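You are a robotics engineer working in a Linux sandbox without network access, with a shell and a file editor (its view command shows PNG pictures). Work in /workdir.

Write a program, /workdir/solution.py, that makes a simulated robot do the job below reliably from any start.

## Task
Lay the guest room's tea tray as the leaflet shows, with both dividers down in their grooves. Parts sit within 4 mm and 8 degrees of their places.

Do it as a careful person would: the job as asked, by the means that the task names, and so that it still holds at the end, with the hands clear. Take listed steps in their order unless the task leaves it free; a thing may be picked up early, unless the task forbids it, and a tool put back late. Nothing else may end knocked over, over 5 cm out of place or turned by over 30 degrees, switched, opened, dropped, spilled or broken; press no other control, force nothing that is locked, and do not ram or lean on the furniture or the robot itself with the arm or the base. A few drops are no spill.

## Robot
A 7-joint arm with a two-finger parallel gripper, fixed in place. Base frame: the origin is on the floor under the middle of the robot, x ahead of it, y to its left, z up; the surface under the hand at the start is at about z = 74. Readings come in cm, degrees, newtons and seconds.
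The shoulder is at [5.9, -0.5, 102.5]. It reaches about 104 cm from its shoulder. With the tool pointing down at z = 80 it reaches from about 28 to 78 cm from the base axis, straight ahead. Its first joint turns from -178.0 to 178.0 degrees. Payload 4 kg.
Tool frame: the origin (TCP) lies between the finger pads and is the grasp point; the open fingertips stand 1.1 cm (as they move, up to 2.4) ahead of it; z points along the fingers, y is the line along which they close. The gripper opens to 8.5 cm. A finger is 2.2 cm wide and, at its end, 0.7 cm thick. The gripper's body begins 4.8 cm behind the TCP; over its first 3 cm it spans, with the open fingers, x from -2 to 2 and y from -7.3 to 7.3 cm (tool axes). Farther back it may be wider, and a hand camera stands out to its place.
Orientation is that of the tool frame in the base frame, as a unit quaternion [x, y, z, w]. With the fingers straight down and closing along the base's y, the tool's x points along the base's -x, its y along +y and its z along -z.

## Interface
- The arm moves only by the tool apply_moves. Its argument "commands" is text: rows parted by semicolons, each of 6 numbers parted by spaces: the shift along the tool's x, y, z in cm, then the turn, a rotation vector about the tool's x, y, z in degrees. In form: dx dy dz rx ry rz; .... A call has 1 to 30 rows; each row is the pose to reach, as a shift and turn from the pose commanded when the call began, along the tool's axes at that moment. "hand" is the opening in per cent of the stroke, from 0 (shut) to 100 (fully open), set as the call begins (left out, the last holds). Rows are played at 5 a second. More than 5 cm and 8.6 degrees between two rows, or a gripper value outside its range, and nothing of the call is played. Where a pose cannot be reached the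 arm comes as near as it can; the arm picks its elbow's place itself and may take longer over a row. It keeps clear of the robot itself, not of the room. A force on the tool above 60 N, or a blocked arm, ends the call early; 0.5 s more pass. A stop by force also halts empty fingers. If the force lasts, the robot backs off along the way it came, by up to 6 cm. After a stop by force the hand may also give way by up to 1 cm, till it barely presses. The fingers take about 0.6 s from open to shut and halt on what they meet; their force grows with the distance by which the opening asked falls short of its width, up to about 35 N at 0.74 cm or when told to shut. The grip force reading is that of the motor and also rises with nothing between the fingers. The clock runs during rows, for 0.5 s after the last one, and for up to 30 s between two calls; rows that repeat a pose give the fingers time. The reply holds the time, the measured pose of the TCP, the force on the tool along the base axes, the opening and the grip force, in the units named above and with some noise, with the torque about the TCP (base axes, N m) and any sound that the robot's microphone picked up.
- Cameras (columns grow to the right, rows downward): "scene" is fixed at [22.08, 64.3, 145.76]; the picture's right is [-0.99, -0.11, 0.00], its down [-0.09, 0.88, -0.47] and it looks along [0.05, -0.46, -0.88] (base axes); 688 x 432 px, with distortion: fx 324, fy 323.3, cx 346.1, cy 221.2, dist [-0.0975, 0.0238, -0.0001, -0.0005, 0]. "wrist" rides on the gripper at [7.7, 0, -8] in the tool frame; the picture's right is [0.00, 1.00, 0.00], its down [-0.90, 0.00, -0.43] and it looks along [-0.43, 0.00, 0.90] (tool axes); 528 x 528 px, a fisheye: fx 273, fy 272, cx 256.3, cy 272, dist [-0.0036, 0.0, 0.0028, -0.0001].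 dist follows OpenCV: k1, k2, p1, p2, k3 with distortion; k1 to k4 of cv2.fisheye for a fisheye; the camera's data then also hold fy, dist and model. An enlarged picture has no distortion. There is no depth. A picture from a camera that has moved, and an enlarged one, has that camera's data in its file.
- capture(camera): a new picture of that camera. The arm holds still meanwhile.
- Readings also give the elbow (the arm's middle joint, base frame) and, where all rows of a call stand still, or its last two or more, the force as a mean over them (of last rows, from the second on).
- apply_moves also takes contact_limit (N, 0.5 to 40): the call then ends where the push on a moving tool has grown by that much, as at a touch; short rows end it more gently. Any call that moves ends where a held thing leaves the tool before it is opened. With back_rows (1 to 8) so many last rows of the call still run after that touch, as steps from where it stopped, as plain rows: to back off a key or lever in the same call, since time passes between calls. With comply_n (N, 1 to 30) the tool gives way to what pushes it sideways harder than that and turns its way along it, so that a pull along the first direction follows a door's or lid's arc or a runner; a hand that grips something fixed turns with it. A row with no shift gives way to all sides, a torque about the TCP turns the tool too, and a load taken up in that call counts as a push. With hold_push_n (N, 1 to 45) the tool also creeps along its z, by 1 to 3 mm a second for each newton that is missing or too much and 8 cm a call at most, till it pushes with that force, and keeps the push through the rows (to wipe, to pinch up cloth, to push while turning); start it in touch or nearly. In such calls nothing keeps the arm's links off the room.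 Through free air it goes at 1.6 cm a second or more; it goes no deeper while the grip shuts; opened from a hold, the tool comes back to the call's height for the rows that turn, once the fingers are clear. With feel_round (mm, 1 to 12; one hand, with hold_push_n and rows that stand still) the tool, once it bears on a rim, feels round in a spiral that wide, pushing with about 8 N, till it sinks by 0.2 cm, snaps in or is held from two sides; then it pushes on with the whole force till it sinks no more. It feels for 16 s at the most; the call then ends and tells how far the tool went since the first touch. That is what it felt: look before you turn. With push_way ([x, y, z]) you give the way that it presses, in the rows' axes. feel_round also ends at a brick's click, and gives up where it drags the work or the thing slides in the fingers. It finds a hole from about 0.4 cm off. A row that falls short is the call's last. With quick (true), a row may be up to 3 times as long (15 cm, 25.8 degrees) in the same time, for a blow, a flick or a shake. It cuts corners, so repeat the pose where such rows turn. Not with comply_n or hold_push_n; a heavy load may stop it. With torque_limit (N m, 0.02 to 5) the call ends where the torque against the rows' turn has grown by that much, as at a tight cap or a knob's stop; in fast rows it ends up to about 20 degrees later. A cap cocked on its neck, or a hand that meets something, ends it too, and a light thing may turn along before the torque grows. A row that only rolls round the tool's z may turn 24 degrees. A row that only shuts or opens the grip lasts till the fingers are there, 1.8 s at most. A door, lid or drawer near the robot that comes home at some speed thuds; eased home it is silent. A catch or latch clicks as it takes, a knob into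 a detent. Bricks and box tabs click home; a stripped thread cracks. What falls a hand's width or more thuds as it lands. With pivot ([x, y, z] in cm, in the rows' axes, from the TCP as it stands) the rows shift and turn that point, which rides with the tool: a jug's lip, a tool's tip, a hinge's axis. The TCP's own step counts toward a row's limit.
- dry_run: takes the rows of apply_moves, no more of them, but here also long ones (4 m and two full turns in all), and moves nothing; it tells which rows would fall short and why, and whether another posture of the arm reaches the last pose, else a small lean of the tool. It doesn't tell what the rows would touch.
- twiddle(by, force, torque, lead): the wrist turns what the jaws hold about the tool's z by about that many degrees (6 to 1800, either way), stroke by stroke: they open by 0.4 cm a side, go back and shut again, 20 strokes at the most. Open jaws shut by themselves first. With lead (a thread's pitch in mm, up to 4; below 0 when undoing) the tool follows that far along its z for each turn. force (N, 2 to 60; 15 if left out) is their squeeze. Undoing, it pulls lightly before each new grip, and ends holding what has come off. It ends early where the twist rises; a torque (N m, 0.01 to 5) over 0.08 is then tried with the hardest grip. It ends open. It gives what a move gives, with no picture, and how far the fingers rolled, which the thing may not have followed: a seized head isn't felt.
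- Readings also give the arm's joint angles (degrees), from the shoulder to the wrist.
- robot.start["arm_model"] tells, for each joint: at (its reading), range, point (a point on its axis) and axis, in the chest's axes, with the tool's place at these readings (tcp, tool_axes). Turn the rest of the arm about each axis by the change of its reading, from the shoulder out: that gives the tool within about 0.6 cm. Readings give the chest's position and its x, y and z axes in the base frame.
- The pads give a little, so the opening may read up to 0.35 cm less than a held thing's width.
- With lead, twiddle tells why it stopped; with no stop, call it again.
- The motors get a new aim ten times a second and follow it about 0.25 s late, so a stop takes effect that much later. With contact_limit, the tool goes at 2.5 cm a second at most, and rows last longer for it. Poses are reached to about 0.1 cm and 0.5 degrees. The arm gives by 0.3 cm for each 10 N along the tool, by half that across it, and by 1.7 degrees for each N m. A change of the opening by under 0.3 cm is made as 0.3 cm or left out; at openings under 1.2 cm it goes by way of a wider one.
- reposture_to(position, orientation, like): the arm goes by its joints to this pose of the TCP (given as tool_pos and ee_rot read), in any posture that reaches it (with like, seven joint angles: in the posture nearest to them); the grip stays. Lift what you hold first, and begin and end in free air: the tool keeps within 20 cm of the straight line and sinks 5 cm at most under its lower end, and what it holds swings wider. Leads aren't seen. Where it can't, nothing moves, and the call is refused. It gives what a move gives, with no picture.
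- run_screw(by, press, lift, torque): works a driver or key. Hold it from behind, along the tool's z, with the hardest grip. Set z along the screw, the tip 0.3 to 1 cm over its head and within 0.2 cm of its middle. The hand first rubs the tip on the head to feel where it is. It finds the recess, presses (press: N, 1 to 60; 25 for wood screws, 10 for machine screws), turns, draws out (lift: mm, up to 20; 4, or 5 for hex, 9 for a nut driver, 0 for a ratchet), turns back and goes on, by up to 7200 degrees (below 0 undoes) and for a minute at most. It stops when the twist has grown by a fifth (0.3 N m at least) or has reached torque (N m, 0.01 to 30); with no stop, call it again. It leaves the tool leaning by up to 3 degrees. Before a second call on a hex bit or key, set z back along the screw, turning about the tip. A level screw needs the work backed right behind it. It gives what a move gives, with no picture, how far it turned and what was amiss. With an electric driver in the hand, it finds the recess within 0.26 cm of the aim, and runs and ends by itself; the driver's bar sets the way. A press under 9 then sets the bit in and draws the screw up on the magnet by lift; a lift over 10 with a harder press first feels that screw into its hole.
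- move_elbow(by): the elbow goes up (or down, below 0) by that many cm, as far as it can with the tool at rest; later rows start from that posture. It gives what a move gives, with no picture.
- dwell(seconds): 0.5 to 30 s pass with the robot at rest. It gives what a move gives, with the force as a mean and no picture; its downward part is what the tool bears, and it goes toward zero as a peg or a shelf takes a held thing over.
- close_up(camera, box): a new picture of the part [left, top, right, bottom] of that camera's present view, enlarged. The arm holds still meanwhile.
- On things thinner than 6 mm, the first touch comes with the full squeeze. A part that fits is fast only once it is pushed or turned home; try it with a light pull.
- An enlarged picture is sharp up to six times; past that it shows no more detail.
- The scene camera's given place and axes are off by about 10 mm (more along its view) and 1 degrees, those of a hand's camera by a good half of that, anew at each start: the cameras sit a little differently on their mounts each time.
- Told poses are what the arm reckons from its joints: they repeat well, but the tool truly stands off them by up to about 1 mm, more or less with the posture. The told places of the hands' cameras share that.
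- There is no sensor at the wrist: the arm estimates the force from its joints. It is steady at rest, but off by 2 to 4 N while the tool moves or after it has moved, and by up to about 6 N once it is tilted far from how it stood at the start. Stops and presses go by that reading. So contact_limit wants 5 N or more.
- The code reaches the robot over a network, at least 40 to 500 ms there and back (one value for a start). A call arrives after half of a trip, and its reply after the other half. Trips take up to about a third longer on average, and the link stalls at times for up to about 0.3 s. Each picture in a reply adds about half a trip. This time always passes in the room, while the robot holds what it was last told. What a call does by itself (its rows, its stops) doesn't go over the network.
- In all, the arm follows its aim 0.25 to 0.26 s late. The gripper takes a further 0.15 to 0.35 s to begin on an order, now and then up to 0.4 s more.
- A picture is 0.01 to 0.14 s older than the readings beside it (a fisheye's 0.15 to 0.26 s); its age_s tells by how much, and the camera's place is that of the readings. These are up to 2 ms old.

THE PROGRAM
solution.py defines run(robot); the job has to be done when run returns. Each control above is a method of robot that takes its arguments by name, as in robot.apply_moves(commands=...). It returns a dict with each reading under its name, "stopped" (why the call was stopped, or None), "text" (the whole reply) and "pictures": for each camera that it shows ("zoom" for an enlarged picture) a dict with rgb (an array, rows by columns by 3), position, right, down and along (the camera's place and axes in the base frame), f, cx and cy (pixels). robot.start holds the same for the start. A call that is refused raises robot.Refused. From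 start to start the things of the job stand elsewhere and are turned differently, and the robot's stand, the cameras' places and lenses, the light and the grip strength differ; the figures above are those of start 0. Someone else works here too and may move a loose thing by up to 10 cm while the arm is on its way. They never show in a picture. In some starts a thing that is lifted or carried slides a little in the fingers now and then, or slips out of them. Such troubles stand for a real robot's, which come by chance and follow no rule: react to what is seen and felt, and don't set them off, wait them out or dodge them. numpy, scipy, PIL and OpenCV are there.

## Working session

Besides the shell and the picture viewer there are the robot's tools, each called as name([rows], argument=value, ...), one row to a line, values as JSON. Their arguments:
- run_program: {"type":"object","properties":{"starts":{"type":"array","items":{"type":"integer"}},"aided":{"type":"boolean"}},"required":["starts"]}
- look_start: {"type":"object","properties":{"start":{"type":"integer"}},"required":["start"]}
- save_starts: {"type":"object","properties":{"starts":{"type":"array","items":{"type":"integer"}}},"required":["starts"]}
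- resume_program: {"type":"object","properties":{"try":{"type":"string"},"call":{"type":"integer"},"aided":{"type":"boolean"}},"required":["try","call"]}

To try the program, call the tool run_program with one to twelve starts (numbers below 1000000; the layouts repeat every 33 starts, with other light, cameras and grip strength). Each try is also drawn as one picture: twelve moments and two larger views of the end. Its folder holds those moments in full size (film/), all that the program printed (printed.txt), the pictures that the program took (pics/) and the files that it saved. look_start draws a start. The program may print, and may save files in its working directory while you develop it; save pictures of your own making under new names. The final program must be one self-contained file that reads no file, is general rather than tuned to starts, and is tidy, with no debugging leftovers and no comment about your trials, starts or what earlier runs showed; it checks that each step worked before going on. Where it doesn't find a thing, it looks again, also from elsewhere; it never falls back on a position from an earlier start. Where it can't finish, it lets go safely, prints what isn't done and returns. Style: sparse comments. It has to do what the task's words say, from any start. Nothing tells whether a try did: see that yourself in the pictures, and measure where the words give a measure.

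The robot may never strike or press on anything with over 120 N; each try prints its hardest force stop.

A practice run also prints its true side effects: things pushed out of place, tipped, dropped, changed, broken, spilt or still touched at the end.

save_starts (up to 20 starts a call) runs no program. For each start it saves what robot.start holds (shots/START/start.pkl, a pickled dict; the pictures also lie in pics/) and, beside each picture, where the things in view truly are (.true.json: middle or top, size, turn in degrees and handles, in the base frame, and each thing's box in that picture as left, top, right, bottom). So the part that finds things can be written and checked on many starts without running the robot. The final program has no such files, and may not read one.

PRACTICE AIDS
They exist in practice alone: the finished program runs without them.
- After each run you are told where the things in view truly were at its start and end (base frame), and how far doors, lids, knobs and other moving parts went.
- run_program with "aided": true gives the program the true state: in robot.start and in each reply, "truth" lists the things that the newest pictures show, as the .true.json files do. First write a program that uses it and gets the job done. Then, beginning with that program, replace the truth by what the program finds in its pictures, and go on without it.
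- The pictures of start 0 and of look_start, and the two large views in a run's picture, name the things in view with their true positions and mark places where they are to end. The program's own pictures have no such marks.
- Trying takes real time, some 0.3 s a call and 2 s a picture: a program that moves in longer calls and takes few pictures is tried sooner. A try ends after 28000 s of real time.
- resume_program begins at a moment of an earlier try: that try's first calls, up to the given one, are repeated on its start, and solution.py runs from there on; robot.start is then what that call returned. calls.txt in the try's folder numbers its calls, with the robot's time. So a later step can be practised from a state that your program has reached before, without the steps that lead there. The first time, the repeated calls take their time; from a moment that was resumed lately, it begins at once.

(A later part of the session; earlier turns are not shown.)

```bash
cd /workdir; ls; ls dev; wc -l dev/p*.py; cat dev/build.sh; ls runs | tail -20; ls /tmp/*.py
```

```text
__pycache__
dev
dev_010
dev_013
dev_014
dev_015
dev_016
dev_019
pics
runs
shots
solution.py
start0
base.py
build.sh
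cal_all.py
cases
cases.py
data.py
dbg.py
e1.py
e2.py
e3.py
e4.py
fit0.py
gather.py
lib.py
offline.py
old
p1_geometry.py
p2_shapes.py
p3_vision.py
p4_arm.py
p5_room.py
p6_plan.py
p7_task.py
pics.py
replay.py
tc.py
util.py
x1.py
x2.py
x3.py
x4.py
x5.py
x6.py
x7.py
  125 dev/p1_geometry.py
  311 dev/p2_shapes.py
  422 dev/p3_vision.py
  174 dev/p4_arm.py
  432 dev/p5_room.py
  157 dev/p6_plan.py
  243 dev/p7_task.py
    6 dev/pics.py
 1870 total
#!/bin/bash
cd /workdir; cat dev/p[0-9]_*.py > solution.py
[ "$1" = final ] || cat dev/dbg.py >> solution.py
[ -n "$2" ] && cat $2 >> solution.py
python3 -m py_compile solution.py && wc -l solution.py
017_start22
018_start38
018_start42
018_start50
018_start52
018_start53
018_start54
018_start55
018_start73
018_start77
018_start80
019_start71
019_start75
019_start76
019_start79
019_start83
019_start84
019_start85
019_start86
019_start87
/tmp/bl.py
/tmp/c1.py
/tmp/c2.py
/tmp/c3.py
/tmp/c4.py
/tmp/ca.py
/tmp/ca2.py
/tmp/ca3.py
/tmp/calls.py
/tmp/cl.py
/tmp/cups.py
/tmp/cv.py
/tmp/e1.py
/tmp/e2.py
/tmp/e20.py
/tmp/e3.py
/tmp/e4.py
/tmp/e5.py
/tmp/e6.py
/tmp/e7.py
/tmp/e8.py
/tmp/ed.py
/tmp/f1.py
/tmp/f2.py
/tmp/fake.py
/tmp/fl.py
/tmp/fl2.py
/tmp/fl3.py
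/tmp/g1.py
/tmp/gr.py
/tmp/gr2.py
/tmp/h.py
/tmp/ih.py
/tmp/ih2.py
/tmp/ih3.py
/tmp/ih4.py
/tmp/ih5.py
/tmp/lf.py
/tmp/lf2.py
/tmp/lf3.py
/tmp/lf4.py
/tmp/lf5.py
/tmp/lp.py
/tmp/m.py
/tmp/m2.py
/tmp/pl.py
/tmp/pl2.py
/tmp/pl3.py
/tmp/pl4.py
/tmp/po.py
/tmp/r.py
/tmp/reg.py
/tmp/s_dev.py
/tmp/sm.py
/tmp/sp.py
/tmp/t.py
/tmp/t10.py
/tmp/t11.py
/tmp/t12.py
/tmp/t13.py
/tmp/t2.py
/tmp/t3.py
/tmp/t7.py
/tmp/t8.py
/tmp/t9.py
/tmp/te.py
/tmp/te2.py
/tmp/ti.py
/tmp/tr1.py
/tmp/tt.py
/tmp/v.py
/tmp/v2.py
/tmp/why.py
/tmp/why2.py
```

```bash
cd /workdir; cat dev/p1_*.py dev/p2_*.py
```

```text
"""Lays the guest room's tea tray as its leaflet shows. Lengths are in cm, angles in degrees."""
import collections
import contextlib
import functools
import itertools

import cv2
import numpy as np
from scipy.spatial.transform import Rotation

ALONG, ACROSS, UP = np.eye(3)
NONE = np.zeros(3)
DOWN = np.diag([1., -1., -1.])


# ---------------------------------------------------------------- geometry

def rot(axis, angle):
    return Rotation.from_euler(axis, angle, degrees=True).as_matrix()


def turn(vector):
    return Rotation.from_rotvec(vector, degrees=True).as_matrix()


def turn_of(R):
    return Rotation.from_matrix(R).as_rotvec(degrees=True)


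def pose(p=(0, 0, 0), R=np.eye(3)):
    T = np.eye(4)
    T[:3, :3], T[:3, 3] = R, p
    return T


def inv(T):
    return pose(-T[:3, :3].T @ T[:3, 3], T[:3, :3].T)


def apply(T, points):
    return np.asarray(points, float) @ T[:3, :3].T + T[:3, 3]


def nudged(T, step):
    """T shifted and turned about its own origin, along the outer axes."""
    return pose(T[:3, 3] + step[:3], turn(step[3:]) @ T[:3, :3])


def raised(T, height):
    return pose(height * UP) @ T


def norm(v):
    return np.linalg.norm(v, axis=-1)


def unit(v):
    return v / (norm(v)[..., None] + 1e-9)


def wrap(angle):
    return (angle + 180) % 360 - 180


def angle_between(a, b):
    return np.degrees(np.arccos(np.clip(unit(a) @ unit(b), -1, 1)))


def spread(low, high, step):
    return np.linspace(low, high, int(np.ceil((high - low) / step - 1e-6)) + 1)


def grid(*axes):
    return np.stack(np.meshgrid(*axes, indexing='ij'), -1).reshape(-1, len(axes))


class Solid:
    """A box with rounded upright edges; a full rounding makes it a cylinder."""

    def __init__(self, centre, size, rounding=0., R=np.eye(3)):
        self.pose, self.half, self.rounding = pose(centre, R), np.array(size) / 2, rounding

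    def at(self, T):
        T = T @ self.pose
        return Solid(T[:3, 3], 2 * self.half, self.rounding, T[:3, :3])

    def distance(self, points):
        q = np.abs((points - self.pose[:3, 3]) @ self.pose[:3, :3]) - self.half
        x, y, z = q[..., 0] + self.rounding, q[..., 1] + self.rounding, q[..., 2]
        side = np.hypot(np.maximum(x, 0), np.maximum(y, 0)) + np.minimum(np.maximum(x, y), 0) - self.rounding
        return np.hypot(np.maximum(side, 0), np.maximum(z, 0)) + np.minimum(np.maximum(side, z), 0)

    def surface(self, step):
        points = grid(*[spread(-h, h, step) for h in self.half])
        points = points[(np.abs(points) > self.half - 1e-6).any(1)]
        if self.rounding:
            core = np.clip(points[:, :2], self.rounding - self.half[:2], self.half[:2] - self.rounding)
            out = points[:, :2] - core
            points[:, :2] = core + unit(out) * np.minimum(norm(out), self.rounding)[:, None]
        return apply(self.pose, points)

    def hides(self, points, eye, grow=0.):
        """Whether the solid lies between the points and the eye."""
        start = apply(inv(self.pose), points)
        ray = apply(inv(self.pose), eye) - start + 1e-9
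        a, b = (-self.half - grow - start) / ray, (self.half + grow - start) / ray
        near, far = np.minimum(a, b).max(1).clip(0), np.maximum(a, b).min(1).clip(None, 1)
        hit = near < far
        if self.rounding and hit.any():
            flat = ray[hit, :2]
            t = np.clip(-(start[hit, :2] * flat).sum(1) / (flat ** 2).sum(1), near[hit], far[hit])
            hit[hit] = self.distance(apply(self.pose, start[hit] + t[:, None] * ray[hit])) < grow + .001
        return hit


def placed(solids, T):
    return [solid.at(T) for solid in solids]


def clearance(points, solids):
    return min((solid.distance(points).min() for solid in solids), default=99.)


def near(solids, point, radius):
    return [solid for solid in solids if solid.distance(point) < radius]


# ---------------------------------------------------------------- what the things look like
# An edge sample is a row of five vectors: its point, its direction, the normals of the two faces
# that meet there, and the way from its brighter to its darker side (zero where that is open).

WHITE, GREEN, BROWN, YELLOW, RED, LID, WOOD, TRAY, BLUE = range(9)
# Hue, its tolerance, and the least and greatest saturation of each colour.
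COLOURS = [(0, 360, -1, .17), (-148, 30, .2, 9), (-43, 28, .3, 9), (-85, 13, .16, 9), (-6, 15, .3, 9),
           (142, 25, .36, 9), (-68, 16, .21, 9), (-33, 25, .1, .6), (135, 30, .12, 9)]


def edge_rows(*columns):
    return np.stack(np.broadcast_arrays(*[np.asarray(c, float) for c in columns]), -2)


def line(a, b, face, other, darker=NONE, step=.3, trim=.2):
    a, b = np.array(a, float), np.array(b, float)
    along = unit(b - a)
    return edge_rows(a + spread(trim, norm(b - a) - trim, step)[:, None] * along, along, face, other, darker)


def circle(radius, step=.3):
    angles = spread(0, 2 * np.pi, step / radius)[:-1]
    return np.stack([np.cos(angles), np.sin(angles), 0 * angles], 1)


def ring(centre, radius, face, wall=0, darker=0, step=.3):
    out = circle(radius, step)
    return edge_rows(centre + radius * out, np.cross(UP, out), face, wall * out if wall else face, darker * out)


def frame(centre, size, darker, step=.4, trim=.4):
    """The border of a level rectangle."""
    rows = []
    for axis, sign in itertools.product((0, 1), (-1, 1)):
        out, along = sign * np.eye(3)[axis], np.eye(3)[1 - axis] * size[1 - axis] / 2
        middle = centre + out * size[axis] / 2
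        rows.append(line(middle - along, middle + along, UP, UP, darker * out, step, trim))
    return np.vstack(rows)


def box_edges(size, trim=.2):
    half, axes, rows = np.array(size) / 2, np.eye(3), []
    for i, a, b in itertools.product(range(3), (-1, 1), (-1, 1)):
        if size[i] > 1:
            face, other = a * axes[i - 1], b * axes[i - 2]
            middle = (face + other) * half
            rows.append(line(middle - axes[i] * half, middle + axes[i] * half, face, other, trim=trim))
    return np.vstack(rows)


def box_skin(size, step=.55):
    half, points, normals = np.array(size) / 2, [], []
    for i, sign in itertools.product(range(3), (-1, 1)):
        face = grid(*[[sign * h] if k == i else spread(min(.3 - h, 0), max(h - .3, 0), step)
                      for k, h in enumerate(half)])
        points.append(face)
        normals.append(np.tile(sign * np.eye(3)[i], (len(face), 1)))
    return np.vstack(points), np.vstack(normals)


def band_edges(size, axis, limits, faces):
    """Both borders of a white band that crosses an axis of a box, on the given faces."""
    half, rows, across = np.array(size) / 2, [], np.eye(3)[axis]
    for face in np.array(faces, float):
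        along = np.cross(face, across) * half
        for limit, sign in zip(limits, (-1, 1)):
            middle = face * half + limit * across
            rows.append(line(middle - along, middle + along, face, face, sign * across))
    return np.vstack(rows)


# A way to take a thing: the fingers close along the axis on the point, which their tips pass by bite.
Hold = collections.namedtuple('Hold', 'axis width point bite cost aside', defaults=[0])


class Shape:
    """A thing's edges, colours and solids about its middle.

    Cones are rows of (r, z, r, z). Rests are the ways it can lie, each with the span of headings that
    look different; the first is the usual one. Alike are the turns that leave it the same. Rise is how far
    it has to move straight up to come free, sink how far it may slide home by its own weight, force the
    least grip that it wants, slack how far each finger opens to let it go, and cell the fineness with which
    it is searched for.
    """
    cones, is_round, handle = (), False, None
    rests = [(np.eye(3), 360)]
    alike = [np.eye(3), rot('z', 180)]
    rise, sink, force, slack, cell = 2., .45, 10, .45, .2

    def hull(self):
        return np.vstack([solid.surface(.6) for solid in self.solids])

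    def levels(self):
        """One orientation for each side that it can lie on."""
        turns = [R @ alike for R, _ in self.rests for alike in self.alike]
        return list({tuple(R[2].round(2) + 0): R for R in turns}.values())

    def outline(self, eye):
        sight = unit(eye - self.edges[:, 0])
        facing = np.maximum((self.edges[:, 2] * sight).sum(1), (self.edges[:, 3] * sight).sum(1))
        rows = [self.edges[facing > .18]]
        for r0, z0, r1, z1 in self.cones:
            seen_at = r0 + (r1 - r0) * (eye[2] - z0) / (z1 - z0)
            if abs(seen_at) < .7 * norm(eye[:2]):
                for sign in (-1, 1):
                    out = rot('z', sign * np.degrees(np.arccos(seen_at / norm(eye[:2])))) @ unit(eye * [1, 1, 0])
                    rows.append(line(r0 * out + z0 * UP, r1 * out + z1 * UP, NONE, NONE))
        rows = np.vstack(rows)
        for solid in self.solids[:1] if self.cones else self.solids:
            rows = rows[~solid.hides(rows[:, 0], eye, -.08)]
        return rows


class Carton(Shape):
    size = (3.4, 4.6, 8.8)
    rests = [(np.eye(3), 180), (rot('y', 90), 360), (rot('x', 90), 360), (rot('x', 180), 180)]
    holds = [Hold(axis, width, z * UP, bite, cost + extra + 12 * (1.4 - bite))
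             for axis, width, cost in ((ACROSS, 4.6, 0), (ALONG, 3.4, 5))
             for z, extra in ((2, 0), (2.7, 10), (0, 15), (-2.3, 25)) for bite in (1.4, .9, .5)]
    rise, force = 5., 3

    def __init__(self, name, colour):
        self.name, self.colour = name, colour
        sides = [(1, 0, 0), (-1, 0, 0), (0, 1, 0), (0, -1, 0)]
        self.edges = np.vstack([box_edges(self.size), band_edges(self.size, 2, (.6, 3.62), sides),
                                band_edges(self.size, 1, (-.92, .92), [UP])])
        self.skin, self.normals = box_skin(self.size)
        y, z = self.skin[:, 1], self.skin[:, 2]
        self.paint = np.where(((z > .6) & (z < 3.62)) | ((z > 4.3) & (np.abs(y) < .92)), WHITE, colour)
        self.solids = [Solid(NONE, self.size)]


class Biscuit(Shape):
    name, size, colour = 'biscuit carton', (6.2, 3., 1.8), RED
    rests = [(np.eye(3), 360), (rot('x', 90), 360), (rot('y', 90), 360)]
    alike = Shape.alike + [rot('x', 180), rot('y', 180)]
    # Its ends dent easily.
    holds = [Hold(axis, width, NONE, bite, cost + extra)
             for axis, width, cost in ((ACROSS, 3., 0), (UP, 1.8, 10), (ALONG, 6.2, 150))
             for bite, extra in ((.6, 0), (.4, 5), (.2, 10), (-.1, 30), (-.4, 60))]
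    force, slack = 3, .2

    def __init__(self):
        self.edges = np.vstack([box_edges(self.size), band_edges(self.size, 0, (-.88, 2.75), [UP, (0, -1, 0)]),
                                band_edges(self.size, 0, (-2.75, .88), [(0, 1, 0), -UP])])
        self.skin, self.normals = box_skin(self.size)
        x = self.skin[:, 0] * np.where(self.normals @ [0, 1, -1] > 0, -1, 1)
        self.paint = np.where((x > -.88) & (x < 2.75), WHITE, RED)
        self.solids = [Solid(NONE, self.size)]


class Divider(Shape):
    name, size, colour = 'divider', (.4, 5.6, 5.), WOOD
    rests = [(rot('y', 90), 180)]
    alike = Biscuit.alike
    holds = ([Hold(ACROSS, 5.6, end * z * UP, bite, cost)
              for end in (-1, 1) for z, bite, cost in ((.9, 1.4, 0), (1.4, 1, 15), (1.9, .6, 30))]
             + [Hold(ALONG, .4, NONE, bite, 40 - 20 * bite) for bite in (.5, -.2, -.9, -1.5)]
             # Lying flat, it is pinched between the corners of the fingertips.
             + [Hold(ACROSS, 5.6, z * UP, .15, 90, aside) for z in (-1.6, 1.6) for aside in (-1.1, 1.1)]
             + [Hold(UP, 5., NONE, .15, 100, aside) for aside in (-1.1, 1.1)])
    rise, sink = 5., 1.4

    def __init__(self):
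        self.edges = box_edges(self.size, trim=.45)
        self.skin, self.normals = box_skin(self.size)
        self.paint = np.full(len(self.skin), WOOD)
        self.solids = [Solid(NONE, self.size[::-1], .4, rot('y', 90))]

    def outline(self, eye):
        rows = [super().outline(eye)]
        for corner, sign in itertools.product(grid([0], [-2.4, 2.4], [-2.1, 2.1]), (-1, 1)):
            out = sign * unit(np.cross(ALONG, eye - corner))
            if (out * corner)[1:].min() > 0:
                rows.append(line(corner + .4 * out - .1 * ALONG, corner + .4 * out + .1 * ALONG, NONE, NONE, NONE, .07, 0))
        return np.vstack(rows)


class Pot(Shape):
    name, size, colour = 'milk pot', (3.8, 3.8, 2.5), LID
    cones, is_round = [(1.45, -1.25, 1.75, 1.1)], True
    rests = [(np.eye(3), 1), (rot('y', 80), 360), (rot('y', 180), 1)]
    alike = [rot('z', a) for a in range(0, 360, 20)]
    holds = [Hold(rot('z', a) @ ALONG, width, z * UP, bite, cost) for a in range(0, 180, 20)
             for width, z, bite, cost in ((3.8, 1.1, 1.7, 0), (3.8, 1.1, 1.2, 8), (3.8, 1.1, .6, 20), (3.1, -.5, .5, 50))]

    def __init__(self):
        self.edges = np.vstack([ring(1.3 * UP, 1.93, UP, 1, step=.2), ring(-1.25 * UP, 1.45, -UP, 1)])
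        lid = np.vstack([r * circle(r, .45) for r in (.6, 1.2, 1.6)]) + 1.25 * UP
        out = circle(1.6, .6)
        self.skin = np.vstack([lid, 1.5 * out - .7 * UP, 1.65 * out + .4 * UP, out - 1.25 * UP])
        self.normals = np.vstack([np.tile(UP, (len(lid), 1)), out, out, np.tile(-UP, (len(out), 1))])
        self.paint = np.where(np.arange(len(self.skin)) < len(lid), LID, WHITE)
        self.solids = [Solid(1.1 * UP, (3.8, 3.8, .3), 1.9), Solid(.4 * UP, (3.3, 3.3, 1.6), 1.65),
                       Solid(NONE, (2.9, 2.9, 2.5), 1.45)]


class Handle(Shape):
    """A cup's handle, in the cup's frame."""
    name, colour, thickness = 'handle', WHITE, .52

    def __init__(self, body):
        bend = np.radians(spread(-90, 90, 10))
        self.core = np.array([(x, 0, -1.56) for x in (3.2, 3.5, 3.8)]
                             + [(4.08 + 1.85 * np.cos(a), 0, .29 + 1.85 * np.sin(a)) for a in bend]
                             + [(x, 0, 2.14) for x in (3.8, 3.5, 3.2)])
        self.skin, self.body = np.tile(self.core, (3, 1)), body
        self.normals, self.paint = np.repeat([UP, ACROSS, -ACROSS], len(self.core), 0), np.full(len(self.skin), WHITE)

    def outline(self, eye):
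        sight = unit(eye - self.core[12])
        out = unit(np.cross(unit(np.gradient(self.core, axis=0)), sight))
        ahead = unit(ALONG - sight[0] * sight)
        fan = np.array([turn(sight * a) @ ahead for a in (-60, -30, 0, 30, 60)])
        middles = np.vstack([self.core, self.core, np.tile(self.core[(self.core @ ahead).argmax()], (5, 1))])
        out = np.vstack([out, -out, fan])
        points = middles + self.thickness * out
        free = norm(np.cross(points[:, None] - self.core, sight)).min(1) > self.thickness - .06
        return edge_rows(points, np.cross(out, sight), NONE, NONE, NONE)[free & ~self.body.hides(points, eye, -.08)]


class Cup(Shape):
    """The handle points along x."""
    name, size, colour = 'cup', (5.7, 5.7, 6.4), WHITE
    cones = [(2.7, -2.6, 2.9, 3.2)]
    rests = [(np.eye(3), 360), (rot('x', 90) @ rot('z', -21), 360), (rot('x', 90) @ rot('z', 201), 360)]
    alike = levels = [np.eye(3)]
    holds = [Hold(rot('z', a) @ ACROSS, 5.7, z * UP, bite, abs(a) / 4 + cost)
             for a in range(-60, 61, 15) for z, bite, cost in ((1.7, 1.6, 0), (2.2, 1.2, 12), (2.4, .8, 30))]

    def __init__(self):
        self.edges = np.vstack([ring(3.2 * UP, 2.9, UP, 1), ring(3.2 * UP, 2.54, UP, 0, -1),
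                                ring(-2.95 * UP, 2.64, -UP, 1.8)])
        self.bottom = ring(-2.6 * UP, 2.35, UP, step=.4)
        self.solids = [Solid(.2 * UP, (5.6, 5.6, 6), 2.8), Solid(-2.9 * UP, (5.2, 5.2, .6), 2.6),
                       Solid((4.2, 0, .29), (4.5, 4.7, 1.05), 2.2, rot('x', 90))]
        self.handle, out = Handle(self.solids[0]), circle(2.7, .6)
        mouth = np.vstack([2.7 * out, 2 * out, out[::2]]) + 3.2 * UP
        wall = np.vstack([2.7 * out + z * UP for z in (-2, 0, 2)])
        top = np.vstack([mouth, self.handle.core])
        self.skin = np.vstack([top, wall, 2 * out - 3.2 * UP])
        self.normals = np.vstack([np.tile(UP, (len(top), 1)), out, out, out, np.tile(-UP, (len(out), 1))])
        self.paint = np.full(len(self.skin), WHITE)

    def outline(self, eye):
        at_rim = self.bottom[:, 0] + (eye - self.bottom[:, 0]) * 5.8 / max(eye[2] + 2.6, .1)
        return np.vstack([super().outline(eye), self.handle.outline(eye), self.bottom[norm(at_rim[:, :2]) < 2.4]])


class Rack(Shape):
    """The dividers' stand, about the middle of its underside."""
    name, size, colour = 'rack', (6.9, 7.4, 2), WOOD
    rests = [(np.eye(3), 180)]

    def __init__(self):
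        self.edges = np.vstack([frame(2 * UP, (6.85, 7.3), 0)] + [frame((x, 0, 5.6), (.4, 5.6), 0) for x in (-1.8, 1.8)])
        self.skin = grid(spread(-3, 3, .6), spread(-3.2, 3.2, .8), [2.])
        self.normals, self.paint = np.tile(UP, (len(self.skin), 1)), np.full(len(self.skin), WOOD)
        self.solids = [Solid(UP, (6.9, 7.4, 2))]


class Tray(Shape):
    """Its origin is the middle of its underside; y points to the box. Its first two solids are floors."""
    name, size, colour = 'tray', (30, 20, 1.5), TRAY
    cell = .6

    def __init__(self):
        rows = [frame((0, 0, 1.5), (29.85, 19.83), 1, .6, 1.),
                frame((0, 5.8, 4.95), (16.43, 6.85), 1), frame((0, 5.8, 4.95), (15.53, 6.11), -1)]
        for side in (-1, 1):
            rows += [ring((9.8 * side, -4.8, 1.5), 3.1, UP, 0, -1, .4),
                     ring((12.4 * side, 5.8, 1.5), 1.82, UP, 0, -1, .4),
                     frame((2.4 * side, -5, 1.5), (3.6, 6.8), -1)]
        self.edges = np.vstack(rows)
        self.skin = grid(spread(-14, 14, 2), spread(-9, 9, 2), [1.5])
        self.normals, self.paint = np.tile(UP, (len(self.skin), 1)), np.full(len(self.skin), TRAY)
        self.solids = [Solid((0, 0, .75), self.size), Solid((0, 5.8, 1), (16.5, 7, 2))]
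        for side in (-1, 1):
            self.solids += [Solid((0, 5.8 + 3.2 * side, 2.5), (16.5, .6, 5)), Solid((7.95 * side, 5.8, 2.5), (.6, 7, 5))]


class Board(Shape):
    """Its origin is the middle of its top."""
    name, size = 'board', (78, 34, .9)

    def __init__(self):
        self.edges = frame(NONE, self.size, 0, 1., 3.)
        self.solids = [Solid(-.45 * UP, self.size)]


class Leaflet(Shape):
    """A tent card, about the middle of its front foot; y points to its back. Its solid has a margin."""
    name = 'leaflet'

    def __init__(self):
        lean = rot('x', 60.5)
        self.edges = frame((0, 15.25, 0), (42, 30.5), 1, 1., 1.) @ lean.T
        self.solids = [Solid((0, 15.25, -8), (44, 32.5, 18)).at(pose(R=lean))]

    def outline(self, eye):
        return self.edges


def offset(shape, T, goal):
    """How far a thing is from a goal: the shift and the least turn."""
    turns = [norm(turn_of(T[:3, :3] @ R @ goal[:3, :3].T)) for R in shape.alike]
    return norm(T[:3, 3] - goal[:3, 3]), angle_between(T[:3, 2], goal[:3, 2]) if shape.is_round else min(turns)
```

```bash
cd /workdir; cat dev/p3_*.py
```

```text
# ---------------------------------------------------------------- pictures

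COARSE = 3


def camera_pose(picture):
    axes = np.stack([picture['right'], picture['down'], picture['along']], 1)
    return pose(picture['position'], Rotation.from_matrix(axes).as_matrix())


class View:
    """An enlarged, and so undistorted, picture of the hand's camera."""

    def __init__(self, picture, hand=()):
        self.image = picture['rgb'].astype(np.float32)
        self.told = self.pose = camera_pose(picture)
        self.f, self.centre = picture['f'], np.array([picture['cx'], picture['cy']])
        self.hand = list(hand)
        self.blurs, self.white, self.news = {}, None, None

    @property
    def eye(self):
        return self.pose[:3, 3]

    def project(self, points):
        seen = apply(inv(self.pose), points)
        return seen[..., :2] / np.maximum(seen[..., 2:], .1) * self.f + self.centre

    def scale(self, points):
        """Pixels per cm."""
        return self.f / np.maximum((points - self.eye) @ self.pose[:3, 2], .1)

    def shows(self, points, solids=(), grow=-.08):
        pixels = self.project(points)
        ok = (pixels > 4).all(1) & (pixels < np.array(self.image.shape[1::-1]) - 5).all(1)
        for solid, margin in [(s, .15) for s in self.hand] + [(s, grow) for s in solids]:
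            if ok.any():
                ok[ok] = ~solid.hides(points[ok], self.eye, margin)
        return ok

    def discount(self, known):
        """Notes how far each pixel is news: not the colour of a known thing on its line of sight."""
        small = self.blurred(1.4)[::COARSE, ::COARSE]
        pixels = COARSE * grid(*map(np.arange, small.shape[:2]))[:, ::-1]
        ends = apply(self.pose, 80 * np.c_[(pixels - self.centre) / self.f, np.ones(len(pixels))])
        self.news = np.ones(small.shape[:2], np.float32)
        for shape, T in known:
            covered = np.any([solid.hides(ends, self.eye, .3) for solid in placed(shape.solids, T)], 0)
            covered = covered.reshape(self.news.shape)
            for colour in set(shape.paint):
                self.news[covered] *= 1 - self.likeness(small[covered], colour, 1)

    def blurred(self, sigma):
        level = max(0, round(2 * np.log2(sigma / .7)))
        if level not in self.blurs:
            self.blurs[level] = cv2.GaussianBlur(self.image, (0, 0), .7 * 2 ** (level / 2))
        return self.blurs[level]

    def balance(self, board_points=None):
        """Takes the picture's white point from the blue of the board."""
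        if board_points is not None and len(board_points) > 20:
            blue = chroma(sample(self.blurred(2), self.project(board_points)[None])[0])
        else:
            rgb = self.blurred(2)[::5, ::5].reshape(-1, 3)
            blue = chroma(rgb[rgb.mean(1) >= min(60, rgb.mean())])
            warmth = blue @ [1, -1]
            blue = blue[warmth < np.percentile(warmth, 1) + .25]
        self.white = np.median(blue, 0) + [.17, -.18]

    def likeness(self, rgb, colour, washed_out=0.):
        """From 0 to 1. Glare shifts light colours or washes them out; then they count as much as given."""
        hue, tolerance, least, most = COLOURS[colour]
        glare = np.clip((rgb[..., :2].min(-1) - 195) / 35, 0, 1) * (colour in (YELLOW, WOOD))
        tint = chroma(rgb) - self.white
        off = np.abs(wrap(np.degrees(np.arctan2(tint[..., 1], tint[..., 0])) - hue)) - 20 * glare
        depth = norm(tint)
        alike = np.prod(np.clip([(tolerance - off) / 8, (depth - least) / .1, (most - depth) / .1], -.5, .5) + .5, 0)
        return np.maximum(alike, washed_out * glare).astype(np.float32)


def chroma(rgb):
    return np.log((rgb[..., ::2] + 6) / (rgb[..., 1:2] + 6))


def sample(image, pixels):
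    pixels = pixels.astype(np.float32)
    return cv2.remap(image, pixels[..., 0], pixels[..., 1], cv2.INTER_LINEAR)


def visible_edges(view, shape, T, solids):
    """The shape's edge points that the view shows, their normals in the picture, and which are polar."""
    edges = shape.outline(apply(inv(T), view.eye))
    edges = edges[view.shows(apply(T, edges[:, 0]), solids)]
    pixels = view.project(apply(T, edges[:, 0]))
    along = view.project(apply(T, edges[:, 0] + .01 * edges[:, 1])) - pixels
    normals = unit(along)[:, ::-1] * [1, -1]
    darker = view.project(apply(T, edges[:, 0] + .01 * edges[:, 4])) - pixels
    normals[(darker * normals).sum(1) < 0] *= -1
    long_enough = norm(along) > .003 * view.scale(apply(T, edges[:, 0]))
    return edges[long_enough, 0], normals[long_enough], edges[long_enough, 4].any(1)


def visible_skin(view, shape, T, solids):
    facing = (unit(apply(inv(T), view.eye) - shape.skin) * shape.normals).sum(1)
    ok = (facing > .25) & view.shows(apply(T, shape.skin), solids)
    return apply(T, shape.skin[ok]), shape.paint[ok], facing[ok]


def find_edges(view, points, normals, polar, reach):
    """Searches across each edge point for a step in the picture. Gives its pixel and its contrast."""
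    pixels = view.project(points)
    step = np.maximum(reach * view.scale(points) / 10, .35)
    ticks, each = np.arange(-12, 13), np.arange(len(points))
    profile = sample(view.blurred(np.median(step)),
                     pixels[:, None] + normals[:, None] * (ticks * step[:, None])[..., None])
    drop = profile[:, :-2] - profile[:, 2:]
    strength = np.where(polar[:, None], drop.sum(2) / 3 ** .5, norm(drop))
    peaks = (strength[:, 1:-1] >= strength[:, :-2]) & (strength[:, 1:-1] > strength[:, 2:])
    best = (peaks * np.sqrt(strength[:, 1:-1].clip(0)) * np.exp(-(ticks[2:-2] / 11) ** 2)).argmax(1)
    a, b, c = (strength[each, best + k] for k in range(3))
    offset = (ticks[2:-2][best] + np.clip(.5 * (a - c) / np.minimum(a - 2 * b + c, -1e-6), -1, 1)) * step
    contrast = peaks[each, best] * b / np.minimum(step, 1.5) / (profile[each, best + 2].mean(1) + 40)
    return pixels + normals * offset[:, None], contrast


def match_edges(views, shape, T, solids, reach):
    matches = []
    for view in views:
        points, normals, polar = visible_edges(view, shape, T, solids)
        if len(points) > 3:
            found, contrast = find_edges(view, apply(T, points), normals, polar, reach)
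            matches.append((view, points, normals, found, np.clip(contrast / .06 - .3, 0, 1)))
    return matches


def misfit(matches, T):
    return np.concatenate([((view.project(apply(T, points)) - found) * normals).sum(1) / view.scale(apply(T, points))
                           for view, points, normals, found, _ in matches])


def robust_step(residual, x, weights, sigma, spreads):
    """One outlier-proof Gauss-Newton step; x is drawn to zero with the given spreads."""
    r = residual(x)
    J = np.stack([(residual(x + 1e-4 * e) - r) / 1e-4 for e in np.eye(len(x))], 1)
    prior, dx = 1 / np.square(spreads), np.zeros(len(x))
    for widen in (2.5, 1.8, 1.3, 1, 1):
        w = weights / (1 + ((r + J @ dx) / (sigma * widen)) ** 2) ** 2 / (2 * sigma) ** 2
        dx = -np.linalg.solve(J.T @ (w[:, None] * J) + np.diag(prior), J.T @ (w * r) + prior * x)
    return x + dx


def fit_pose(views, shape, start, solids=(), reaches=(.5, .4, .3, .2, .15), spreads=(1, 1, 1, 10, 10, 10),
             joint=None):
    """Draws the shape's edges onto those in the views.

    The spreads tell how far it may shift along and turn about the axes of the joint's frame.
    """
    def moved(x):
        return joint @ nudged(pose(), x) @ inv(joint) @ start

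    x, joint = np.zeros(6), pose(start[:3, 3]) if joint is None else joint
    for reach in reaches:
        matches = match_edges(views, shape, moved(x), solids, reach)
        if matches:
            weights = np.concatenate([m[4] for m in matches])
            x = robust_step(lambda y: misfit(matches, moved(y)), x, weights, reach / 4, spreads)
    return moved(x)


def calibrate(views, shape, start):
    """Finds how the camera really sits on the hand, from a target found in each view alone. Gives both poses."""
    def place(x):
        mount = nudged(pose(), x[:6])
        for view in views:
            view.pose = view.told @ mount
        return mount, nudged(start, x[6:])

    x, matches = np.zeros(12), []
    for view in views:
        alone = sweep([view], shape, start, 1, [])[0]
        alone = fit_pose([view], shape, alone, (), (1, .8, .5, .3), (1, 1, 1, 1, 1, 1))
        matches += match_edges([view], shape, alone, (), .3)
    for reach in (6, 3, 1.5, .8, .5, .5, .3, .3, .2, .2):
        if reach < 1:
            matches = match_edges(views, shape, place(x)[1], (), reach)
        weights = np.concatenate([m[4] for m in matches]) / 10
        x = robust_step(lambda y: misfit(matches, place(y)[1]), x, weights, reach / 4,
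                        [1, 1, 1, 1, 1, 1, 5, 5, .03, .02, .02, 10])
    return place(x)


def edge_support(views, shape, T, solids=()):
    """The share of the visible edge points that the views confirm, and their number."""
    good = []
    for match in match_edges(views, shape, T, solids, .25):
        tolerance = .08 + 1.2 / match[0].scale(T[:3, 3])
        good.append(match[4] * np.exp(-(misfit([match], T) / tolerance) ** 2))
    count = sum(map(len, good))
    return (np.concatenate(good).sum() / (count + 5) if good else 0.), count


Fit = collections.namedtuple('Fit', 'score pose')


def rated(views, shape, T, solids=(), bonus=0.):
    return Fit(edge_support(views, shape, T, solids)[0] + bonus, T)


def best_of(fits):
    return max(fits, key=lambda fit: fit.score)


def colour_support(views, shape, T, solids=()):
    """How well the views show the shape's colours where they should be."""
    sums = np.zeros((len(COLOURS), 2))
    for view in views:
        points, paint, facing = visible_skin(view, shape, T, solids)
        for colour in set(paint):
            rgb = sample(view.blurred(1), view.project(points[paint == colour])[None])[0]
            sums[colour] += view.likeness(rgb, colour, .6) @ facing[paint == colour], facing[paint == colour].sum()
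    sums[shape.colour] *= 3
    return sums[:, 0].sum() / (sums[:, 1].sum() + 1)


def true_to_handle(views, shape, T, solids):
    """The pose turned about the thing's own axis to where the views show its handle, if it has one."""
    def evidence(T):
        white = colour_support(views, shape.handle, T, solids + [shape.handle.body.at(T)])
        return .5 * white + (edge_support(views, shape.handle, T, solids)[0] if white > .3 else 0)

    return max((T @ pose(R=rot('z', angle)) for angle in range(0, 360, 3)), key=evidence) if shape.handle else T


# ---------------------------------------------------------------- searching

class Plan:
    """A view laid out on a level plane: cells along the base's x and y about a centre."""

    def __init__(self, view, centre, cells, cell):
        self.view, self.centre, self.cells, self.cell = view, np.array(centre, float), cells, cell
        ticks = np.arange(-cells, cells + 1) * cell
        self.points = grid(ticks, ticks, [0.]).reshape(len(ticks), len(ticks), 3) + centre
        self.shown = view.shows(self.points.reshape(-1, 3)).reshape(len(ticks), -1)
        self.image = sample(view.blurred(max(.7, .5 * cell * view.scale(self.centre))), view.project(self.points))

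    def cells_of(self, points):
        eye = self.view.eye
        on_plane = eye + (points - eye) * ((self.centre[2] - eye[2]) / (points[:, 2:] - eye[2]))
        return (on_plane - self.centre)[:, :2] / self.cell + self.cells

    def colours(self, colour):
        return self.view.likeness(self.image, colour) * self.shown

    def edges(self):
        return edge_layers(self.image) * self.shown

    def news(self):
        return sample(self.view.news, self.view.project(self.points) / COARSE)


def edge_layers(image):
    """Edge strength for eight directions of the edge's normal."""
    gx, gy = (cv2.Sobel(image, -1, *order) / (image.mean(2, keepdims=True) + 40) for order in ((0, 1), (1, 0)))
    xx, yy, xy = (gx * gx).sum(2), (gy * gy).sum(2), (gx * gy).sum(2)
    power = xx + yy + 1e-6
    power_max = cv2.dilate(power, np.ones((3, 3), np.uint8))
    strength = np.clip(np.sqrt(power) / .6, 0, 1) * np.sqrt(power / power_max)
    return np.array([strength * (((xx - yy) * np.cos(a) + 2 * xy * np.sin(a)) / power).clip(0) ** 2
                     for a in np.arange(8) * np.pi / 4], np.float32)


def normal_bins(along):
    """The layers of the edges that run in these directions, given in rows and columns."""
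    return np.rint(np.arctan2(along[..., 0], -along[..., 1]) * 8 / np.pi).astype(int) % 8


def smooth(layer, cells):
    return cv2.GaussianBlur(layer.astype(np.float32), (0, 0), cells)


def peaks(score, points, count, apart):
    """The points of the highest scores, no two of them close together."""
    found = []
    while len(found) < count and score.max() > .01:
        found.append(points[np.unravel_index(score.argmax(), score.shape)])
        score = score * (norm(points - found[-1]) > apart)
    return found


def tray_hints(view, centre):
    """Places where the tray's colour shows amid the board's."""
    plan = Plan(view, centre, 75, .8)
    return peaks(smooth(plan.colours(TRAY), 7) * smooth(plan.colours(BLUE), 16), plan.points, 2, 10)


def hints(views, shape, centre, radius, likely):
    """Places about the centre where a patch of the shape's colour shows, or for a cup its rim."""
    cell = .3
    height = 6.4 if shape.colour == WHITE else min(.7 * shape.size[2], 4.5)
    plans = [Plan(view, centre + height * UP, int(radius / cell), cell) for view in views]
    seen = np.maximum(sum(plan.shown for plan in plans), 1)
    disc = cv2.getStructuringElement(cv2.MORPH_ELLIPSE, (31, 31))

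    def patches(colour):
        total = 0
        for plan in plans:
            layer = smooth(plan.colours(colour), 1.5)
            layer -= cv2.dilate(cv2.morphologyEx(layer, cv2.MORPH_OPEN, disc), disc[::3, ::3])
            total += layer.clip(0) * plan.news()
        return smooth(total / seen, 5)

    score = patches(shape.colour)
    if shape.colour == WHITE:
        edges, out = sum(plan.edges() for plan in plans) / seen, circle(2.75)
        bins = normal_bins(np.cross(UP, out))
        score = .25 * score + np.mean([np.roll(edges[b], -np.round(o[:2] * 2.8 / cell).astype(int), (0, 1))
                                       for b, o in zip(bins, out)], 0)
    elif WHITE in shape.paint:
        score = (score + .1) * (patches(WHITE) + .3) - .03
    return peaks(score * likely(plans[0].points), plans[0].points, 6, 3.5)


def bright_spots(views, centre, radius, likely):
    """Places about the centre where something small and white stands out, even from the pale table."""
    plans, total = [Plan(view, centre + 2 * UP, int(radius / .3), .3) for view in views], 0
    ends = np.rint(16 * circle(1, np.pi / 12)[:12, :2]).astype(int)
    bars = [cv2.line(np.zeros((33, 33), np.uint8), 16 + end, 16 - end, 1) for end in ends]
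    for plan in plans:
        light = smooth(np.log(plan.image.min(2) + 20), 1.5)
        excess = np.min([cv2.morphologyEx(light, cv2.MORPH_TOPHAT, bar) for bar in bars], 0)
        total += excess.clip(0, .3) * plan.colours(WHITE) * plan.news()
    score = smooth(total / np.maximum(sum(plan.shown for plan in plans), 1), 4)
    return peaks(score * likely(plans[0].points), plans[0].points, 3, 3.5)


def sweep(views, shape, start, span, solids):
    """Tries all headings and small shifts about the start pose. Gives the two likeliest poses."""
    shifts, top = 14, apply(start, shape.skin)[:, 2].max()
    headings = np.arange(0, span, 5 if shape.cell > .3 else 10)
    poses = [nudged(start, np.array([0, 0, 0, 0, 0, h])) for h in headings]
    sums = np.zeros((2, len(poses), 2 * shifts + 1, 2 * shifts + 1))
    counts = np.full((2, len(poses), 1, 1), 10.)
    cells = shifts + int((norm(shape.hull).max() + 3) / shape.cell)
    for view in views:
        plan = Plan(view, [*start[:2, 3], top], cells, shape.cell)
        paints = sorted(set(shape.paint))
        layers = plan.edges(), np.array([plan.colours(c) * (.5 + .5 * (c == shape.colour)) for c in paints])
        windows = [np.lib.stride_tricks.sliding_window_view(m, sums.shape[2:], (1, 2)) for m in layers]
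        for k, T in enumerate(poses):
            edges = shape.outline(apply(inv(T), view.eye))[::2]
            edges = edges[view.shows(apply(T, edges[:, 0]), solids)]
            at = plan.cells_of(apply(T, edges[:, 0]))
            bins = normal_bins(plan.cells_of(apply(T, edges[:, 0] + .01 * edges[:, 1])) - at)
            skin, paint, _ = (a[::2] for a in visible_skin(view, shape, T, solids))
            for m, (layer, cell) in enumerate([(bins, at), (np.searchsorted(paints, paint), plan.cells_of(skin))]):
                cell = np.round(cell).astype(int) - shifts
                ok = ((cell >= 0) & (cell < windows[m].shape[1])).all(1)
                sums[m, k] += windows[m][layer[ok], cell[ok, 0], cell[ok, 1]].sum(0)
                counts[m, k] += ok.sum()
    score = sums[0] / counts[0] + .35 * sums[1] / counts[1]
    found = []
    for _ in range(min(2, len(poses))):
        k, i, j = np.unravel_index(score.argmax(), score.shape)
        found.append(pose([(i - shifts) * shape.cell, (j - shifts) * shape.cell, 0]) @ poses[k])
        score[np.abs(wrap((headings - headings[k]) * 360 / span)) < 50] = 0
    return found


def tumble(views, shape, centre, span, solids):
    """Poses of any tilt within the span of the centre that account best for the colours and edges seen."""
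    cell, paints = .5, sorted(set(shape.paint))
    reach = np.ceil((span + norm(shape.hull).max()) / cell).astype(int)
    voxels = centre + cell * grid(*[np.arange(-n, n + 1) for n in reach])
    buried = np.min([solid.distance(voxels) for solid in solids], 0) < -.8
    pick = np.linspace(0, len(shape.skin) - 1, min(len(shape.skin), 140)).astype(int)
    edges = shape.edges[np.linspace(0, len(shape.edges) - 1, 110).astype(int)]
    points, skin = np.vstack([shape.skin[pick], edges[:, 0]]), len(pick)
    faces = np.stack([np.vstack([shape.normals[pick], edges[:, k]]) for k in (2, 3)])
    colour_layers = 8 + np.searchsorted(paints, shape.paint[pick])
    shown = [view.shows(voxels, solids) for view in views]

    def evidence(view, blur):
        small = view.blurred(1.4)[::COARSE, ::COARSE]
        lines = [2.2 * blur * smooth(layer, blur) for layer in edge_layers(small)]
        return np.array([line.clip(0, 1) - .3 - .1 * blur for line in lines]
                        + [view.likeness(small, colour, .6) * (.3 + .7 * view.news) - .35 for colour in paints], np.float32)

    def scores(turns, places, layers):
        R, total = turns.as_matrix().astype(np.float32), 0
        world = points.astype(np.float32) @ R.transpose(0, 2, 1) + (places - centre)[:, None].astype(np.float32)
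        voxel = np.ravel_multi_index((np.rint(world / cell).astype(int) + reach).T, 2 * reach + 1, mode='clip').T
        for view, mask, layer in zip(views, shown, layers):
            axes = view.pose[:3, :3].astype(np.float32)
            seen = (world + (centre - view.eye).astype(np.float32)) @ axes
            flat = seen[..., :2] / seen[..., 2:]
            along = edges[:, 1].astype(np.float32) @ (R.transpose(0, 2, 1) @ axes)
            along = along[..., :2] - flat[:, skin:] * along[..., 2:]
            which = np.c_[np.tile(colour_layers, (len(R), 1)), normal_bins(along[..., ::-1])]
            column, row = np.rint((flat * view.f + view.centre) / COARSE).astype(int).transpose(2, 0, 1)
            facing = ((unit(view.eye - places)[:, None] @ R)[:, 0] @ faces.transpose(0, 2, 1)).max(0)
            weight = np.c_[facing[:, :skin].clip(0), (facing[:, skin:] > .15) * np.hypot(*along.T).T.clip(0, 1)]
            votes = layer.ravel()[np.ravel_multi_index((which, row, column), layer.shape, mode='clip')]
            total += (votes * weight * mask[voxel] - .15 * buried[voxel]).sum(1)
        return total

    rng, kept, brood = np.random.default_rng(0), 100, 16
    turns, places = Rotation.from_quat(rng.normal(size=(8000, 4))), centre + rng.uniform(-1, 1, (8000, 3)) * span
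    best = scores(turns, places, [evidence(view, 3) for view in views]).argsort()[-kept:]
    for step in np.geomspace(1, .1, 20):
        parents = np.repeat(best, brood)
        change = step * rng.normal(size=(len(parents), 6)) * (np.arange(len(parents)) % brood > 0)[:, None]
        turns, places = Rotation.from_rotvec(.35 * change[:, 3:]) * turns[parents], places[parents] + .8 * change[:, :3]
        score = scores(turns, places, [evidence(view, .8 + 2 * step) for view in views])
        best = score.reshape(kept, brood).argmax(1) + brood * np.arange(kept)
    found = []
    for k in best[np.argsort(-score[best])]:
        T = pose(places[k], turns[k].as_matrix())
        if all(np.dot(offset(shape, T, other), (12, 1)) > 15 for other in found):
            found.append(T)
    return found[:5]
```

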